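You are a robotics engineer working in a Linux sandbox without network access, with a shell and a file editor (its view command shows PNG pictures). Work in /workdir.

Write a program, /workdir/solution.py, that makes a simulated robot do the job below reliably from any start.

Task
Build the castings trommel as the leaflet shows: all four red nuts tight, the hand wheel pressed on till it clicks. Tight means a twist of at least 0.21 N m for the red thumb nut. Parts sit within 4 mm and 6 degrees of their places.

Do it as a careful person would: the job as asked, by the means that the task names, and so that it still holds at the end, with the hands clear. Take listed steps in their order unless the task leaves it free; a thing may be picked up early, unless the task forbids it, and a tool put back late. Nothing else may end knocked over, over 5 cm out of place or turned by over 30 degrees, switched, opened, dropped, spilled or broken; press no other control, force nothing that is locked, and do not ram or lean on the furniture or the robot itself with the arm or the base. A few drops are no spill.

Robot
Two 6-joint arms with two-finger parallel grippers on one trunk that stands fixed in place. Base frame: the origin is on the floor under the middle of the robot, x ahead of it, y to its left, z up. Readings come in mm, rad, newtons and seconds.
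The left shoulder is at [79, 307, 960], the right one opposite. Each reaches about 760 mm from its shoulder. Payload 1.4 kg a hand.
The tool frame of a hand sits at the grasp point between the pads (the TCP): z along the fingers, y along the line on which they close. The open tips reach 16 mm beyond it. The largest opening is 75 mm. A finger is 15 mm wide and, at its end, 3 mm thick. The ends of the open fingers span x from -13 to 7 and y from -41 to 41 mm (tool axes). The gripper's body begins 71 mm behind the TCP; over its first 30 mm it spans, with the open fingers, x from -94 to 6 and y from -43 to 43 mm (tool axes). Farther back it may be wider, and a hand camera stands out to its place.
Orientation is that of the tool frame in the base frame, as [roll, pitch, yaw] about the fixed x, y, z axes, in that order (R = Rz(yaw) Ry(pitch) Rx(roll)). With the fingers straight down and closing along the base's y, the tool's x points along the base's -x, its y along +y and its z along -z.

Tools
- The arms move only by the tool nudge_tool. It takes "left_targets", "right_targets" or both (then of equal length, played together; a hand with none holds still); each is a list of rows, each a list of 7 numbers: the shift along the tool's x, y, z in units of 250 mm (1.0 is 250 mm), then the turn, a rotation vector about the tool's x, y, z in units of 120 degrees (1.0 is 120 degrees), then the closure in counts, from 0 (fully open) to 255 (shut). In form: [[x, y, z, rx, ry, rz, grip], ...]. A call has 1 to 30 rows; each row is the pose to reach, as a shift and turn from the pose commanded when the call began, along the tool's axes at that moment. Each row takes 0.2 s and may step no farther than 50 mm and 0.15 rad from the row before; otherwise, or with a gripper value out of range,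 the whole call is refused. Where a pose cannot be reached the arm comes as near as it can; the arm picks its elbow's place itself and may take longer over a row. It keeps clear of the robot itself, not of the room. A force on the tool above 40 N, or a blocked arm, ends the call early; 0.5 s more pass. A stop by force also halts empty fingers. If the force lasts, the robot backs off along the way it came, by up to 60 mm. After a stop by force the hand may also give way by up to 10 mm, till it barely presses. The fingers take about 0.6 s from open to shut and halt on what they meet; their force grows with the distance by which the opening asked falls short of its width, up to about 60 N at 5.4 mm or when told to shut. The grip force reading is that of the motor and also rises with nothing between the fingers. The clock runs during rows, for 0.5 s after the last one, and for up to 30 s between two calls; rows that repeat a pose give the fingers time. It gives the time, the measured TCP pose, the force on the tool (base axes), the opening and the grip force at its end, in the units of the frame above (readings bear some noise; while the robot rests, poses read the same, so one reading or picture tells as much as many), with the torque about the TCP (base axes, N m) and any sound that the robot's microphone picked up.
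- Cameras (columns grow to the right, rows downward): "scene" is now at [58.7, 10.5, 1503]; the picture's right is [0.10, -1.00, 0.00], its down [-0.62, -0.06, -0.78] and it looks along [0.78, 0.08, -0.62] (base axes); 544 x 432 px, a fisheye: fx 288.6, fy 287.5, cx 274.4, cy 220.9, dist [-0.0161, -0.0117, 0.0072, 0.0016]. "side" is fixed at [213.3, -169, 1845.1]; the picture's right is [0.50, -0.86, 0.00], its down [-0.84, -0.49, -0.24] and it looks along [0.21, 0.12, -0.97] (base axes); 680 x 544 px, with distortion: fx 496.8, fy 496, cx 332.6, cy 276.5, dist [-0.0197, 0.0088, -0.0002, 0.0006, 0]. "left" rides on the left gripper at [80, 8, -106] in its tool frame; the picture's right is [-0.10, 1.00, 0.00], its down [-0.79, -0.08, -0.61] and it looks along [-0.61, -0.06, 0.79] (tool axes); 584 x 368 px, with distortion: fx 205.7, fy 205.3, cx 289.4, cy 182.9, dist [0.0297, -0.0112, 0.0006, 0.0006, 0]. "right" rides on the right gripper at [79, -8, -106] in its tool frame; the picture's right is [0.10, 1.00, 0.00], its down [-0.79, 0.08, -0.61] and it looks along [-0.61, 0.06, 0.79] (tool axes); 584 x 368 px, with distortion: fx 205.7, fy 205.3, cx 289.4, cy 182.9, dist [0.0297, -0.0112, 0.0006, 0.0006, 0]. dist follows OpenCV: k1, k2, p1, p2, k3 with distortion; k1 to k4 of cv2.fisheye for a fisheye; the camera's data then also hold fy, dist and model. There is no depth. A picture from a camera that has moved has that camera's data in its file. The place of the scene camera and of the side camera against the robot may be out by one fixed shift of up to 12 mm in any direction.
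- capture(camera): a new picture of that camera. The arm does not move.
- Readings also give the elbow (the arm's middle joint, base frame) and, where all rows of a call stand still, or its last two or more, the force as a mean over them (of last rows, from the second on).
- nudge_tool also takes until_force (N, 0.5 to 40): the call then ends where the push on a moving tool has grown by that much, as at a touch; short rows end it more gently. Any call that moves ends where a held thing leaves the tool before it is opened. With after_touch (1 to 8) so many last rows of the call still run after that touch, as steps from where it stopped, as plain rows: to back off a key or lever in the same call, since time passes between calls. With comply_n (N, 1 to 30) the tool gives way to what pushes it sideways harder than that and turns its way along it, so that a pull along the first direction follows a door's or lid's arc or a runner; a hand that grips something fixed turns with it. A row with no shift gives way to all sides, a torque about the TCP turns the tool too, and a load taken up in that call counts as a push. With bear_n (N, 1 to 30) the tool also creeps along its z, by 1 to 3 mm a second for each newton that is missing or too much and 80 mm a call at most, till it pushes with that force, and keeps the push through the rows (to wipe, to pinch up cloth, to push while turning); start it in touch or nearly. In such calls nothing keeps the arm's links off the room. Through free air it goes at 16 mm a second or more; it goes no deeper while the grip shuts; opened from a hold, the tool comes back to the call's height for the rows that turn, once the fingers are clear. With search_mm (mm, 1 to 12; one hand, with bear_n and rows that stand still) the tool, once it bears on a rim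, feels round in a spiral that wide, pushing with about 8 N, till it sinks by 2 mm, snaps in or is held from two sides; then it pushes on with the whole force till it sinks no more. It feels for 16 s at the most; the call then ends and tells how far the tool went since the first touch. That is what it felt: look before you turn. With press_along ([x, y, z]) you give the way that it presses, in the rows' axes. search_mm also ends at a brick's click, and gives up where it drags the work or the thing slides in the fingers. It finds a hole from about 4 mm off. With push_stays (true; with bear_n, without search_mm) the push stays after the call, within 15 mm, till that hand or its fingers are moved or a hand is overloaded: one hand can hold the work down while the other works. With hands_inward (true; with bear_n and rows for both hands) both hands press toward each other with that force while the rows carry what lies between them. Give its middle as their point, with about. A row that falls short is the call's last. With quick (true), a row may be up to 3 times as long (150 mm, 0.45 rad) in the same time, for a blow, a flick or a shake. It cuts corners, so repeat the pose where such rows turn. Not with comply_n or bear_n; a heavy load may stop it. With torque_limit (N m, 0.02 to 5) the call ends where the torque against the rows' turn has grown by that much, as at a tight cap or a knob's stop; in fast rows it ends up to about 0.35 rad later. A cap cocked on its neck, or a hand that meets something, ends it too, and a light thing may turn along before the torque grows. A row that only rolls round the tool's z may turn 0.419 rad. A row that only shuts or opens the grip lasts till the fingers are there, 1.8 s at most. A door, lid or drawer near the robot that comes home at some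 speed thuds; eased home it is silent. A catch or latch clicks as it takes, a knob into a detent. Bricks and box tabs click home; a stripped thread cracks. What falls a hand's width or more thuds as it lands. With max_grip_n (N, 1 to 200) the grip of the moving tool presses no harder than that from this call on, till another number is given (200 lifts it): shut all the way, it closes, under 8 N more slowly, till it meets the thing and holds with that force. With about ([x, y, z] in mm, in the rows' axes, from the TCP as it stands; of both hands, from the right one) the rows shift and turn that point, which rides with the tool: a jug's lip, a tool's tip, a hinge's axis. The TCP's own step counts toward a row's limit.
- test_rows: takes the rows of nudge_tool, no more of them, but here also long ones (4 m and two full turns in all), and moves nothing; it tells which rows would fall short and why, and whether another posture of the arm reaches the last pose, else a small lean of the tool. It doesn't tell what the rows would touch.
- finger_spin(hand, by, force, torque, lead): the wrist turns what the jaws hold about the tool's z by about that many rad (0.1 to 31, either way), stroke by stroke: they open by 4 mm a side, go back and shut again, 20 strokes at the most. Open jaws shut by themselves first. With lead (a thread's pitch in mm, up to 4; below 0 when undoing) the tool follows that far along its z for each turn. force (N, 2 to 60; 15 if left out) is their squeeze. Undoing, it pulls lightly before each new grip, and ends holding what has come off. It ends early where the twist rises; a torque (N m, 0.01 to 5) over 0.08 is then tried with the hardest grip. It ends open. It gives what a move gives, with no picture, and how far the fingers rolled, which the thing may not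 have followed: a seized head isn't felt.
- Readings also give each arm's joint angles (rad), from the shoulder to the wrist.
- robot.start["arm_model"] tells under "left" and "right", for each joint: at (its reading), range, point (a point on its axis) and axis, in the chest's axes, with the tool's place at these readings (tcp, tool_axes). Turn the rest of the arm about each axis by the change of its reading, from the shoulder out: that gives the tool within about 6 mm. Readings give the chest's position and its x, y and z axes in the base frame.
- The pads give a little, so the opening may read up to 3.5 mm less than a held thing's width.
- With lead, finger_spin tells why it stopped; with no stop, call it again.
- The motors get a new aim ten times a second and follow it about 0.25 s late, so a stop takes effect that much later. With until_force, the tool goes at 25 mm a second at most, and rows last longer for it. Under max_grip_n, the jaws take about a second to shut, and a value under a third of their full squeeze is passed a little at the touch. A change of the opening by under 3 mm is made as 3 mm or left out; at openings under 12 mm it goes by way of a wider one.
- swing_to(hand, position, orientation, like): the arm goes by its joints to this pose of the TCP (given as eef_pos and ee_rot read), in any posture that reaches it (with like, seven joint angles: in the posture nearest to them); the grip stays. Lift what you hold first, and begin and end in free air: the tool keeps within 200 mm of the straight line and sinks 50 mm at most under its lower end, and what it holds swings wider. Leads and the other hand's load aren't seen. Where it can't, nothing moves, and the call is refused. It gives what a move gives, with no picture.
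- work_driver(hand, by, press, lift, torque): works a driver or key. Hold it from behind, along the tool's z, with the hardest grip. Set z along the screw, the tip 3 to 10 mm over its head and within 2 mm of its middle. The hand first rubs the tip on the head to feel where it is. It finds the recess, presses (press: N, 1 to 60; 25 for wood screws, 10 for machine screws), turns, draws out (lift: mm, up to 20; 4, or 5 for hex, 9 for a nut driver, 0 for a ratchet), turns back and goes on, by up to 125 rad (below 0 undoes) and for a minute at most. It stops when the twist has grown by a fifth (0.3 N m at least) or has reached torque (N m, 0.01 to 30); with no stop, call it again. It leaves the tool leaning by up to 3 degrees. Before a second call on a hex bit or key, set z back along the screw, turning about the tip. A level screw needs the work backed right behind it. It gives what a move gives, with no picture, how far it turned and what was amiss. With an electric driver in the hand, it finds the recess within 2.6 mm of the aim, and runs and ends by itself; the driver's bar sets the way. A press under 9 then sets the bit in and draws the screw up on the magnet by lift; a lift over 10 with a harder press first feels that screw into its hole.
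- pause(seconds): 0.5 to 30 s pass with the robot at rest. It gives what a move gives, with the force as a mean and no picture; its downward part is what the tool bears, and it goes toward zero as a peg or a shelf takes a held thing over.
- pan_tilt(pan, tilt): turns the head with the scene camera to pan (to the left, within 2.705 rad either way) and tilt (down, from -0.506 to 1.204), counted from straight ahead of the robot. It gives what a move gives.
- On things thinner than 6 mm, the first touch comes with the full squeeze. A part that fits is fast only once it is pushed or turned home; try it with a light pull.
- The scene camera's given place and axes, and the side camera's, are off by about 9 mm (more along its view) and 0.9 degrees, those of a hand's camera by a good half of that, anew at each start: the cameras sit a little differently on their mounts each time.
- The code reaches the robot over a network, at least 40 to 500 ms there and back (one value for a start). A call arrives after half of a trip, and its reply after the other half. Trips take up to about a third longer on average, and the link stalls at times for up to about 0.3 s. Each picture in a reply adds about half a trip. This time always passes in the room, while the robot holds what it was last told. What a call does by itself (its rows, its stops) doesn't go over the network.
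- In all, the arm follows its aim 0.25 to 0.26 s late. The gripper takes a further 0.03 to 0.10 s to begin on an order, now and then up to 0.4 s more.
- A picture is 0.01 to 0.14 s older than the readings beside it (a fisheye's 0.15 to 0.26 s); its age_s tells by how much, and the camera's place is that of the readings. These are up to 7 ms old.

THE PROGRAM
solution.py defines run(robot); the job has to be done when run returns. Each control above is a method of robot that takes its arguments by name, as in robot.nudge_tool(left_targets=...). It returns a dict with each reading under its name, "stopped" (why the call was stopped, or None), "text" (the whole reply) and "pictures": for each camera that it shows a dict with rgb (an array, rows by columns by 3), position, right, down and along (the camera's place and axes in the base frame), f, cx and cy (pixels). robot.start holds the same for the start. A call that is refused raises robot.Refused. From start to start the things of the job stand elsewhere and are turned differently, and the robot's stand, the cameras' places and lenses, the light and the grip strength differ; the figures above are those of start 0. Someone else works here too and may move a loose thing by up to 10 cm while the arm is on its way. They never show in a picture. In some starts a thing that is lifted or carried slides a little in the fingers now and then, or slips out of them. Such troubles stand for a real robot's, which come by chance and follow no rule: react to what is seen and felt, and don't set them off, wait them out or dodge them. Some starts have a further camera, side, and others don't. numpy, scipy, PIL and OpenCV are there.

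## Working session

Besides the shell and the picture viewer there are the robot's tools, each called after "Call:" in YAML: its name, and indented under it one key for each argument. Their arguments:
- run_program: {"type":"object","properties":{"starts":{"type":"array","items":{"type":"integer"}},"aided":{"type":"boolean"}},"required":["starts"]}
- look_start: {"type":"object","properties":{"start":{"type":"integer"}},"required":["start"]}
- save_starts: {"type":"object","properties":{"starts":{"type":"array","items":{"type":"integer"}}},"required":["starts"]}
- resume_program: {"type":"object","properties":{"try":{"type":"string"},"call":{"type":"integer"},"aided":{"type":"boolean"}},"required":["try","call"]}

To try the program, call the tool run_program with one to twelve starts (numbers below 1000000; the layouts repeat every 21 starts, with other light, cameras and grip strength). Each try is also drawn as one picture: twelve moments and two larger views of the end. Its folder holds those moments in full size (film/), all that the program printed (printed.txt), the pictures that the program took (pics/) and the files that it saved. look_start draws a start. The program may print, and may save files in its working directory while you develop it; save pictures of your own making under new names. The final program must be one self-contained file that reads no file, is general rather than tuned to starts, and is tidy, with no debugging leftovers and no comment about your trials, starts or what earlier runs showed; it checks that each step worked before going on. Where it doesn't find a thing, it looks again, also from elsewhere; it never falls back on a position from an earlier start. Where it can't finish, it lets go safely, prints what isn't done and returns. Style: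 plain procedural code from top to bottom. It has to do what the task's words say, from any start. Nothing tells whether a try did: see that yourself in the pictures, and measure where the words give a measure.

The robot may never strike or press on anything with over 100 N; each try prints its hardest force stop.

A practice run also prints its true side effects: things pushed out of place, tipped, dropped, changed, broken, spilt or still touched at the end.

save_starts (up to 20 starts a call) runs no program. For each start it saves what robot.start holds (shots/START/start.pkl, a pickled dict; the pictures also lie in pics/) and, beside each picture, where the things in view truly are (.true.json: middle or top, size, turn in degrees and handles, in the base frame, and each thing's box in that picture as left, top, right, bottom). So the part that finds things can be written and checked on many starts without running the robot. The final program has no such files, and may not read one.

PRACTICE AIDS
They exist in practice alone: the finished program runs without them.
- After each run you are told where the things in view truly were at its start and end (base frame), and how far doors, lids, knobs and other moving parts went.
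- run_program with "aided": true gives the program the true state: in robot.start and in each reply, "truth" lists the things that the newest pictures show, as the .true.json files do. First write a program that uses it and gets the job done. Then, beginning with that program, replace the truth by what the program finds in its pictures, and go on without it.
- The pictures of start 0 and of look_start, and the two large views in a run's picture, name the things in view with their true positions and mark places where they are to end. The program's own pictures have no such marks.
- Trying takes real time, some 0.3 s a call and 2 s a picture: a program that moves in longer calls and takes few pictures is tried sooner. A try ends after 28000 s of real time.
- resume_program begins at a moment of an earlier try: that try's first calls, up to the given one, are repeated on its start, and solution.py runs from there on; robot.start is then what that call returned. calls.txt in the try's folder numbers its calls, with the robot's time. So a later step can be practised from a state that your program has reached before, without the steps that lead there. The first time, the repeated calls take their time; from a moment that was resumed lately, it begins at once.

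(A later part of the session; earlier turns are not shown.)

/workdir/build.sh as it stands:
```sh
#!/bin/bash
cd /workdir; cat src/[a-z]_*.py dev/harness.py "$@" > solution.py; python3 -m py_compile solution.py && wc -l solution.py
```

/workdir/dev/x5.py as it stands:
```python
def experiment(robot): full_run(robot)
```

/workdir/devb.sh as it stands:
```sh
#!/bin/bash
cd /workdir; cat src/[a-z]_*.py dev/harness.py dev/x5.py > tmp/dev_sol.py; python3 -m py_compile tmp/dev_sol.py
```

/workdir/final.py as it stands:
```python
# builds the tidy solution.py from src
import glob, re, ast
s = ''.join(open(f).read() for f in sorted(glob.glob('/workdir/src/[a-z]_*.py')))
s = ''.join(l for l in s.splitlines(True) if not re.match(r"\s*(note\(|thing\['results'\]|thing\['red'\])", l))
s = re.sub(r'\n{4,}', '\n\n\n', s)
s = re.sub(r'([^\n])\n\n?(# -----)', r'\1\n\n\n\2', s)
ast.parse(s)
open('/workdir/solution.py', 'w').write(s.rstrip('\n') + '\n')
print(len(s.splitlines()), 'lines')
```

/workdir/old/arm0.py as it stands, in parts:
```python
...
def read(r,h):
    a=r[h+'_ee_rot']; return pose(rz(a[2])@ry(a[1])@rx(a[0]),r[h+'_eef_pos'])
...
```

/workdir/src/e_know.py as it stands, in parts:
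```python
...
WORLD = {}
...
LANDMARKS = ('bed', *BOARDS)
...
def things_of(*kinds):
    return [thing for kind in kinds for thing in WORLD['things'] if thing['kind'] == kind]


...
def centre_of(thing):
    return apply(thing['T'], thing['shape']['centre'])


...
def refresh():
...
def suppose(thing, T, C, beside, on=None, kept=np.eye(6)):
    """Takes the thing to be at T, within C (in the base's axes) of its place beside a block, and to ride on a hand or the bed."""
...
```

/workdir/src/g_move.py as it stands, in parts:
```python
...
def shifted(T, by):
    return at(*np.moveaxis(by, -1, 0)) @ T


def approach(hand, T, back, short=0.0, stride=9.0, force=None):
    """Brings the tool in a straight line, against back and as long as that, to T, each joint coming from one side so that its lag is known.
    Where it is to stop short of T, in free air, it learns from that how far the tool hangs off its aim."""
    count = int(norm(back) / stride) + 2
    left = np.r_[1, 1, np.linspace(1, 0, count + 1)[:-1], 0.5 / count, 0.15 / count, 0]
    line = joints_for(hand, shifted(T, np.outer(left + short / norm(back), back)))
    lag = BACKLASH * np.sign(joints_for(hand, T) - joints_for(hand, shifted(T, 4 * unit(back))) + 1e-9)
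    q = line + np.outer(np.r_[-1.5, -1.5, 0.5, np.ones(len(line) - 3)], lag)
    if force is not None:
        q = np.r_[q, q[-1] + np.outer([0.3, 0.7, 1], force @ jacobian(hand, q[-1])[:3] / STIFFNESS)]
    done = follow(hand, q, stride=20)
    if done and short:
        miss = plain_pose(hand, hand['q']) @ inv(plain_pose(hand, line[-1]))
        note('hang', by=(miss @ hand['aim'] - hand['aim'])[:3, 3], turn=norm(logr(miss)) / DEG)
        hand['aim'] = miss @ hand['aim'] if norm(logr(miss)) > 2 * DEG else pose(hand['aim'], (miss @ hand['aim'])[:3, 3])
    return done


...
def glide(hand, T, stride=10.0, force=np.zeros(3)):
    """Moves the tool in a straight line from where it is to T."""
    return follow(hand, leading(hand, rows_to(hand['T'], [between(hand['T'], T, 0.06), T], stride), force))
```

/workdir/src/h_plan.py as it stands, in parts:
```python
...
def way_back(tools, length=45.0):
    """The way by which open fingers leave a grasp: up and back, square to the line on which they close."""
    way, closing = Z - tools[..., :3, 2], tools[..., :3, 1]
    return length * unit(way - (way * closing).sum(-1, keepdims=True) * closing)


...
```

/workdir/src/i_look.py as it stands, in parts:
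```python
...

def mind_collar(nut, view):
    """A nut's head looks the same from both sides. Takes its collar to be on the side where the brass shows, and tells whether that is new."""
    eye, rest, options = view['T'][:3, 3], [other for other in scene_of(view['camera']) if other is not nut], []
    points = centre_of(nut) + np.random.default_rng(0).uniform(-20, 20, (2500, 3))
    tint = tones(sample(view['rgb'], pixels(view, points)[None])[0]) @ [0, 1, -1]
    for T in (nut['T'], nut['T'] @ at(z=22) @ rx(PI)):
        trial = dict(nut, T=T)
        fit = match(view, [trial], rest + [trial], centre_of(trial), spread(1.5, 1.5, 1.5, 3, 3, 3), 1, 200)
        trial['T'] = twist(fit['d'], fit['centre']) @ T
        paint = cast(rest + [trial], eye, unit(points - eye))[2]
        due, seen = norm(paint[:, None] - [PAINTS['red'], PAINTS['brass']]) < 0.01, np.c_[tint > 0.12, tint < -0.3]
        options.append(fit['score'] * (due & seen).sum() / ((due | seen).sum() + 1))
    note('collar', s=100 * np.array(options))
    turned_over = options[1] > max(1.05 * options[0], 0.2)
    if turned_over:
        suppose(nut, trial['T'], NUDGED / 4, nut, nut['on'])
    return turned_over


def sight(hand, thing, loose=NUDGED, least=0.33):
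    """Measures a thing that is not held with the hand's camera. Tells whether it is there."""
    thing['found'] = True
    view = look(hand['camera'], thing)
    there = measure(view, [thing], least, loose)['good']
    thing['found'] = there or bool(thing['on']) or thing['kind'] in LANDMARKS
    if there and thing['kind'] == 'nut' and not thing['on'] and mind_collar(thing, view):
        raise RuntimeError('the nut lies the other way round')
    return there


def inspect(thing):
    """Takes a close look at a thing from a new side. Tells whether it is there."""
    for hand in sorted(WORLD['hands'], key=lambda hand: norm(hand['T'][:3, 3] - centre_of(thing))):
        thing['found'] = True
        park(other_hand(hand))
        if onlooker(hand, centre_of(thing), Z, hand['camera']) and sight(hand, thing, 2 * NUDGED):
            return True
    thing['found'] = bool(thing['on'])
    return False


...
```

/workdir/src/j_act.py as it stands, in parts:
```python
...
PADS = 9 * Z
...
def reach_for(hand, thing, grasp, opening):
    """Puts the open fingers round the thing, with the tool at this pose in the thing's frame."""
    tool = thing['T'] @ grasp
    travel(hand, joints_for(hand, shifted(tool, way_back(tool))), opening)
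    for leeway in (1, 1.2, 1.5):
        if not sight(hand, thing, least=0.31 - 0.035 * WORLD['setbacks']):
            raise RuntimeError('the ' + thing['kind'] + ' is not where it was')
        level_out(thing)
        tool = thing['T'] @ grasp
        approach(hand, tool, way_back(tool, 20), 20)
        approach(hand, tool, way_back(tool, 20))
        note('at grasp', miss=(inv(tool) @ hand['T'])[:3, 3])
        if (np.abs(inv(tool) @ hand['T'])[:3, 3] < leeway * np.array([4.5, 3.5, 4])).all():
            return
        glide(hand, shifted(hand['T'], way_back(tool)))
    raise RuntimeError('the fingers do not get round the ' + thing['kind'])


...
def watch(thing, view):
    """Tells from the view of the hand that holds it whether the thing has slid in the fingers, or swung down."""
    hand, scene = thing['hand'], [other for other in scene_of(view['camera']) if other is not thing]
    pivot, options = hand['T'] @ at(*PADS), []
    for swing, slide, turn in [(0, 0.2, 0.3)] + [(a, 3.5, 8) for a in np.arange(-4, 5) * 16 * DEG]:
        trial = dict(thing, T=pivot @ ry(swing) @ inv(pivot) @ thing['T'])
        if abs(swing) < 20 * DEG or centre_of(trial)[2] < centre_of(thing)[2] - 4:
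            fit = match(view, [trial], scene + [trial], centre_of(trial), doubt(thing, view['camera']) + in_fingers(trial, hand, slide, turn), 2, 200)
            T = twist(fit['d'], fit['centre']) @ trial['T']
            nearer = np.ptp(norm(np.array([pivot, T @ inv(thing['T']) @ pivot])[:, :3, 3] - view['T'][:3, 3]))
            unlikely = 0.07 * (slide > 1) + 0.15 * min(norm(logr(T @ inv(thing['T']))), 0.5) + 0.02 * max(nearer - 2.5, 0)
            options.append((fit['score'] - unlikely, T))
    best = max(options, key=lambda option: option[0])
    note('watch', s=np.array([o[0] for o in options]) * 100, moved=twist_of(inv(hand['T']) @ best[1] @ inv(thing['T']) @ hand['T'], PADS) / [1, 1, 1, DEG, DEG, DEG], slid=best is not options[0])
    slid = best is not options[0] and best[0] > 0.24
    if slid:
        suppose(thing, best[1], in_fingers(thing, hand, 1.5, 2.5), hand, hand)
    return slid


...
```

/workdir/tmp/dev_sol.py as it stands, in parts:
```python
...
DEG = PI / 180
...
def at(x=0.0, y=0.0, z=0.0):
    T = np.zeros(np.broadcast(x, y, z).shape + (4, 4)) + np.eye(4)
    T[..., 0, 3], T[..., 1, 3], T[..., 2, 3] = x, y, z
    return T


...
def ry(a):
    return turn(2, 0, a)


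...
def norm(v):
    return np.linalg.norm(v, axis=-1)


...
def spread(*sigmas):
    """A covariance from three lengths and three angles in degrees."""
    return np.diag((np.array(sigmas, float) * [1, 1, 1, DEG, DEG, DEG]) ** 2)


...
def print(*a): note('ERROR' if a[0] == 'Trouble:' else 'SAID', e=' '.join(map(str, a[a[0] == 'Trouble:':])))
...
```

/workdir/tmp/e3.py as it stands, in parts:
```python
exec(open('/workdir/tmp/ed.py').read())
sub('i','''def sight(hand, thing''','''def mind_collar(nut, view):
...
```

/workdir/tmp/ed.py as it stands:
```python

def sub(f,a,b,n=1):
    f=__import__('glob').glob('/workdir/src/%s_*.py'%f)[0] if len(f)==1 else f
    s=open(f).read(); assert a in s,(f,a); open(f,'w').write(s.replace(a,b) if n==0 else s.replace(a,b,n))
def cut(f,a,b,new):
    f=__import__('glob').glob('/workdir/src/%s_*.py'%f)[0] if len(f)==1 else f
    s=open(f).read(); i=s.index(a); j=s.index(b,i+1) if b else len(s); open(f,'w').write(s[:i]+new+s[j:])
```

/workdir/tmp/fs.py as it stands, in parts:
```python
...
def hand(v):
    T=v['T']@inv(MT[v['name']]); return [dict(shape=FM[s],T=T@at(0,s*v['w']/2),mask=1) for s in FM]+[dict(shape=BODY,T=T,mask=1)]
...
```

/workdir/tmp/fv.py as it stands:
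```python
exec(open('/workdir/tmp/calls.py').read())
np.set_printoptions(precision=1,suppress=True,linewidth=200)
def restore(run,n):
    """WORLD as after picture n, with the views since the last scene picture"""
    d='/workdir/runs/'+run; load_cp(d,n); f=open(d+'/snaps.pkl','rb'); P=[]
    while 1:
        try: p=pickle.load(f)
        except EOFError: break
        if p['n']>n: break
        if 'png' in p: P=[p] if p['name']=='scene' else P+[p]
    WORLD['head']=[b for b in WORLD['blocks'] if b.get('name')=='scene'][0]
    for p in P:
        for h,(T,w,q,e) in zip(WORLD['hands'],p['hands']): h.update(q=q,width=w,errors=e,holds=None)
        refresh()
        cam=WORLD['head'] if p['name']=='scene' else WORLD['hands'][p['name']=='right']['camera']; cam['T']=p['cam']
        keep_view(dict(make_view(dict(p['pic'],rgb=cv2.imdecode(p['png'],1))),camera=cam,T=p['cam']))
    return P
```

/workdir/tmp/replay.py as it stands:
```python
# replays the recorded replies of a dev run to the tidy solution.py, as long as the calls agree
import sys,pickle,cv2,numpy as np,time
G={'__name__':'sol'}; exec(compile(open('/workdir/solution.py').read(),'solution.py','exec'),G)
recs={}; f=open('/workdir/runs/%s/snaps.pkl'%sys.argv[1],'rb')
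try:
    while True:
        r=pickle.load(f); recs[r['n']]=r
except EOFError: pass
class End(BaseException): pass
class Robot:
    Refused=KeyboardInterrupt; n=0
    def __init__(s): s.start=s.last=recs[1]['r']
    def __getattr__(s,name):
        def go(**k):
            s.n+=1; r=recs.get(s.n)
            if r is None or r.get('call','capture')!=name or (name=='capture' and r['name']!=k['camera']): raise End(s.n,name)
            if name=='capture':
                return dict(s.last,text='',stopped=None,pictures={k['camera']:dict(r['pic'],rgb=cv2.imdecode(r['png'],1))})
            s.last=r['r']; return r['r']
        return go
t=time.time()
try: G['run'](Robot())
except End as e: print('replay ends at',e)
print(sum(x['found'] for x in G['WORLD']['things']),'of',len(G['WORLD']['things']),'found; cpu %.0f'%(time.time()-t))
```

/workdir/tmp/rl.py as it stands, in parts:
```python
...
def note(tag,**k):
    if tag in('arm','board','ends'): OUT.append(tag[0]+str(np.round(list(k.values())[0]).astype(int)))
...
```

```bash
cd /workdir && cat > tmp/e4.py <<'E'
exec(open('/workdir/tmp/ed.py').read())
sub('j','''    pivot, options = hand['T'] @ at(*PADS), []
    for swing, slide, turn in [(0, 0.2, 0.3)] + [(a, 3.5, 8) for a in np.arange(-4, 5) * 16 * DEG]:
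        trial = dict(thing, T=pivot @ ry(swing) @ inv(pivot) @ thing['T'])
''','''    pivot, down, options = hand['T'] @ at(*PADS), hand['T'][2, 1] * hand['T'][:3, 1] - Z, []
    for sink, swing, slide, turn in [(0, 0, 0.2, 0.3), (10, 0, 3, 3), (20, 0, 3, 3)] + [(0, a, 3.5, 8) for a in np.arange(-4, 5) * 16 * DEG]:
        sunk = shifted(pivot, sink * down)
        trial = dict(thing, T=sunk @ ry(swing) @ inv(pivot) @ thing['T'])
''')
sub('j',"np.array([pivot, T @ inv(thing['T']) @ pivot])","np.array([sunk, T @ inv(thing['T']) @ pivot])")
sub('j',"unlikely = 0.07 * (slide > 1) + 0.15","unlikely = 0.07 * (slide > 1) + 0.002 * sink + 0.15")
sub('j','''        approach(hand, tool, way_back(tool, 20), 20)
        approach(hand, tool, way_back(tool, 20))
        note('at grasp', miss=(inv(tool) @ hand['T'])[:3, 3])
        if (np.abs(inv(tool) @ hand['T'])[:3, 3] < leeway * np.array([4.5, 3.5, 4])).all():
            return
        glide(hand, shifted(hand['T'], way_back(tool)))
''','''        if approach(hand, tool, way_back(tool, 20), 20):
            approach(hand, tool, way_back(tool, 20))
        miss = np.abs(inv(tool) @ hand['T'])[:3, 3]
        note('at grasp', miss=(inv(tool) @ hand['T'])[:3, 3])
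        if (miss < leeway * np.array([4.5, 3.5, 4])).all():
            return
        glide(hand, shifted(hand['T'], way_back(tool)))
        if norm(miss) > 12:
            break
    lose_track(thing)
''')
sub('i','''    thing['found'] = there or bool(thing['on']) or thing['kind'] in LANDMARKS
    if there and thing''','''    if not there:
        lose_track(thing)
    elif thing''')
sub('i','''    thing['found'] = bool(thing['on'])
    return False''','''    lose_track(thing)
    return False''')
sub('i','''def mind_collar(''','''def lose_track(thing):
    """A loose thing is to be searched for anew."""
    thing['found'] = bool(thing['on']) or thing['kind'] in LANDMARKS


def mind_collar(''')
sub('g','''        hand['aim'] = miss @ hand['aim'] if''','''        if norm((miss @ hand['aim'] - hand['aim'])[:3, 3]) > 30:
            return False
        hand['aim'] = miss @ hand['aim'] if''')
sub('g',"it learns from that how far the tool hangs off its aim.\"\"\"","it learns from that how far the tool hangs off its aim. Tells whether it got there.\"\"\"")
E
python3 tmp/e4.py; sed -n '/^def sight/,/^def inspect/p' src/i_look.py; cat tmp/fk2.sh; export OMP_NUM_THREADS=1 OPENBLAS_NUM_THREADS=1; ./devb.sh; TAG=x sh tmp/fk2.sh 12 15 7 18 1 9 2>&1 | tail -20 | cut -c1-250
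```

```text
def sight(hand, thing, loose=NUDGED, least=0.33):
    """Measures a thing that is not held with the hand's camera. Tells whether it is there."""
    thing['found'] = True
    view = look(hand['camera'], thing)
    there = measure(view, [thing], least, loose)['good']
    if not there:
        lose_track(thing)
    elif thing['kind'] == 'nut' and not thing['on'] and mind_collar(thing, view):
        raise RuntimeError('the nut lies the other way round')
    return there


def inspect(thing):
sh tmp/par2.sh tmp/fake2.py "$@" | sed 's/#[0-9]*//g; s/ \([lr]\)\([0-9]\)/\1\2/g; s/[a-z]*[lr][01]\.[0-9] //g; s/D([^)]*) //g; s/str[lr][0-9.]* //g' | cut -c1-260
12 cpu 23 sim 1499 stal3.5 brur2.0 
15 cpu 35 sim 1663 sta linf brur2.0 nutl8.5 drul4.6* 
7 cpu 36 sim 1712 nut rinf stal6.0* roll4.3 roll5.5 drul5.0* 
18 cpu 27 sim 1644 brur2.0 hop linf hopl8.2* 
1 cpu 26 sim 1583 sta linf brur4.7 hopl5.6* 
9 cpu 33 sim 1631 sta linf nut rinf 
```

```bash
cd /workdir && export OMP_NUM_THREADS=1 OPENBLAS_NUM_THREADS=1; python3 final.py; python3 tmp/unused.py; cat > tmp/t5.py <<'E'
exec(open('/workdir/tmp/fv.py').read())
def note(tag,**k): print(tag,k)
def at_pic(run,n,kind):
    P=restore(run,n); p=P[-1]; v=WORLD['views'][-1]; hand=v['camera']['hand']
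    v['camera']['local']=inv(hand['T'])@p['cam']
    for t in WORLD['things']: t.update(found=False,on=None,hand=None)
    for k,T,h in p['things']:
        t=[t for t in things_of(k) if not t['found']][0]; t.update(found=True,local=inv(hand['T'])@T if h else T,on=hand if h else None,hand=hand if h else None)
    refresh(); v['T']=v['camera']['T']
    return v,min([t for t in things_of(kind) if t['found']],key=lambda t:norm(centre_of(t)-hand['T'][:3,3]))
for n in (634,640,659):
    v,t=at_pic('020_start1170',n,'nut'); print(t['T'][:3,2],mind_collar(t,v),t['T'][:3,2],mind_collar(t,v))
v,t=at_pic('020_start1156',665,'hopper'); suppose(t,t['T'],spread(1,1,1,1,1,1),t['hand'],t['hand']); watch(t,v); watch(t,v)
E
python3 tmp/t5.py; python3 tmp/replay.py 020_start1174
```

```text
2363 lines
undefined ['trouble']
unused global _
unused global _
unused fn run
max line 151 1
collar {'s': array([23.7, 46.8])}
collar {'s': array([47.1, 22.4])}
[ 0.7  0.7 -0. ] True [-0.7 -0.8  0. ] False
collar {'s': array([16.9, 40.2])}
collar {'s': array([40.4, 16.8])}
[-0.  0.  1.] True [ 0. -0. -1.] False
collar {'s': array([31., 36.])}
collar {'s': array([37.7, 29.7])}
[ 0. -0.  1.] True [-0. -0. -1.] False
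watch {'s': array([19.7,  9.2, 18.2,  3.4,  0. ,  5.2]), 'moved': array([ 1.1, -1.1,  0.9,  1.5, -0. , -0.6]), 'slid': False}
watch {'s': array([19.7,  9.2, 18.2,  3.4,  0. ,  5.2]), 'moved': array([ 1.1, -1.1,  0.9,  1.5, -0. , -0.6]), 'slid': False}
Trouble: the fingers do not get round the stand
replay ends at (94, 'nudge_tool')
23 of 24 found; cpu 38
```

```bash
cd /workdir && export OMP_NUM_THREADS=1 OPENBLAS_NUM_THREADS=1; sed -i '/^for n in (634/,+1d' tmp/t5.py; sed -i 's/^v,t=at_pic(.020_start1156.,665.*$//' tmp/t5.py; cat > tmp/t6.py <<'E'
exec(open('/workdir/tmp/t5.py').read())
_m=match
def match(*a,**k):
    f=_m(*a,**k); print('%.2f'%f['score'],f['d']/[1,1,1,DEG,DEG,DEG]); return f
v,t=at_pic('020_start1156',665,'hopper'); suppose(t,t['T'],spread(1,1,1,1,1,1),t['hand'],t['hand']); watch(t,v)
v,t=at_pic('020_start1156',667,'hopper'); suppose(t,t['T'],spread(1,1,1,1,1,1),t['hand'],t['hand']); watch(t,v)
E
python3 tmp/t6.py; grep -h hopper tmp/wt_?.txt | sort -k6 -n | awk '{printf "%s/%s ", $6, $14}'
```

```text
0.20 [ 2.3 -0.9 -0.9  0.1 -1.5  0.5]
0.32 [ 0.6  4.9 -8.6  0.9  0.1 -0.8]
0.36 [ 0.1  7.2 -3.2  2.7  0.2 -1.3]
0.36 [  1.   -7.3 -16.4 -14.3  -0.2  -0.7]
0.35 [  0.6   6.5 -18.7   7.1   0.1  -0.5]
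0.33 [  0.5  17.  -18.3  23.8  -0.8  -1. ]
watch {'s': array([19.7,  9.2, 18.2,  3.4,  0. ,  5.2]), 'moved': array([ 1.1, -1.1,  0.9,  1.5, -0. , -0.6]), 'slid': False}
0.20 [ 2.  -0.2 -2.3  0.1 -0.5  0.6]
0.39 [ 1.2  1.4 -5.7  2.4 -1.7 -1.5]
0.44 [ 0.3  6.2 -2.7  0.9 -0.8 -0.1]
0.28 [ 0.3 22.5 -3.4 25.5  0.4 -0.1]
0.41 [  1.2   1.4 -15.2   3.3  -1.7  -1.7]
0.40 [  1.   12.7 -19.2  18.8  -1.6  -1.5]
watch {'s': array([19.4, 25.3, 27. , -2.6, 13.9, 12. ]), 'moved': array([-5.4,  0.2, 22.6,  0.9, -0.8,  0.1]), 'slid': True}
0.14/0.19 0.24/0.34 0.28/0.30 0.30/0.29 0.33/0.34 0.36/0.35 0.37/0.36 0.37/0.37 0.38/0.32 0.38/0.37 0.38/0.38 0.39/0.41 0.40/0.37 0.40/0.41 0.40/0.38 0.40/0.46 0.40/0.40 0.41/0.35 0.41/0.38 0.41/0.30 0.41/0.41 0.41/0.35 0.41/0.43 0.42/0.40 0.42/0.46 0.42/0.43 0.43/0.42 0.44/0.44 0.44/0.41 0.44/0.48 0.44/0.41 0.45/0.42 0.45/0.46 0.45/0.44 0.45/0.47 0.46/0.43 0.47/0.49 0.48/0.37 0.49/0.50 0.50/0.50 0.50/0.50 0.51/0.50 0.52/0.49 0.53/0.53 0.54/0.54 0.55/0.54 0.56/0.57 0.57/0.56 0.57/0.57 0.57/0.56 0.57/0.57 0.59/0.58 0.59/0.56 0.59/0.58 0.59/0.59 0.62/0.61 0.63/0.63 0.63/0.49 0.63/0.62 0.64/0.64 
```

```bash
cd /workdir && export OMP_NUM_THREADS=1 OPENBLAS_NUM_THREADS=1; python3 - <<'E'
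exec(open('/workdir/tmp/ed.py').read())
sub('j',"options.append((fit['score'] - unlikely, T))","options.append((fit['score'] - unlikely * min(2 * fit['score'], 1), T))")
sub('j',"and best[0] > 0.24","and best[0] > 0.22")
E
python3 tmp/t6.py | grep watch; ./devb.sh; TAG=x sh tmp/fk2.sh 3 16 2>&1 | tail -5; mkdir -p old/c15; cp src/*.py old/c15/; ./build.sh dev/x5.py
```

```text
watch {'s': array([19.9, 17.4, 23.2, 12.5, 10.5, 14.7]), 'moved': array([-3.9, -0.5, 23.2, -0. , -2.7,  1.3]), 'slid': True}
watch {'s': array([19.5, 28.3, 29.1, 10.9, 18.9, 17.7]), 'moved': array([-5.4,  0.2, 22.6,  0.9, -0.8,  0.1]), 'slid': True}
3 cpu 30 sim 1549 brur2.5 drul5.1* 
16 cpu 29 sim 1558 stal3.6 drul2.4 
2466 solution.py
```

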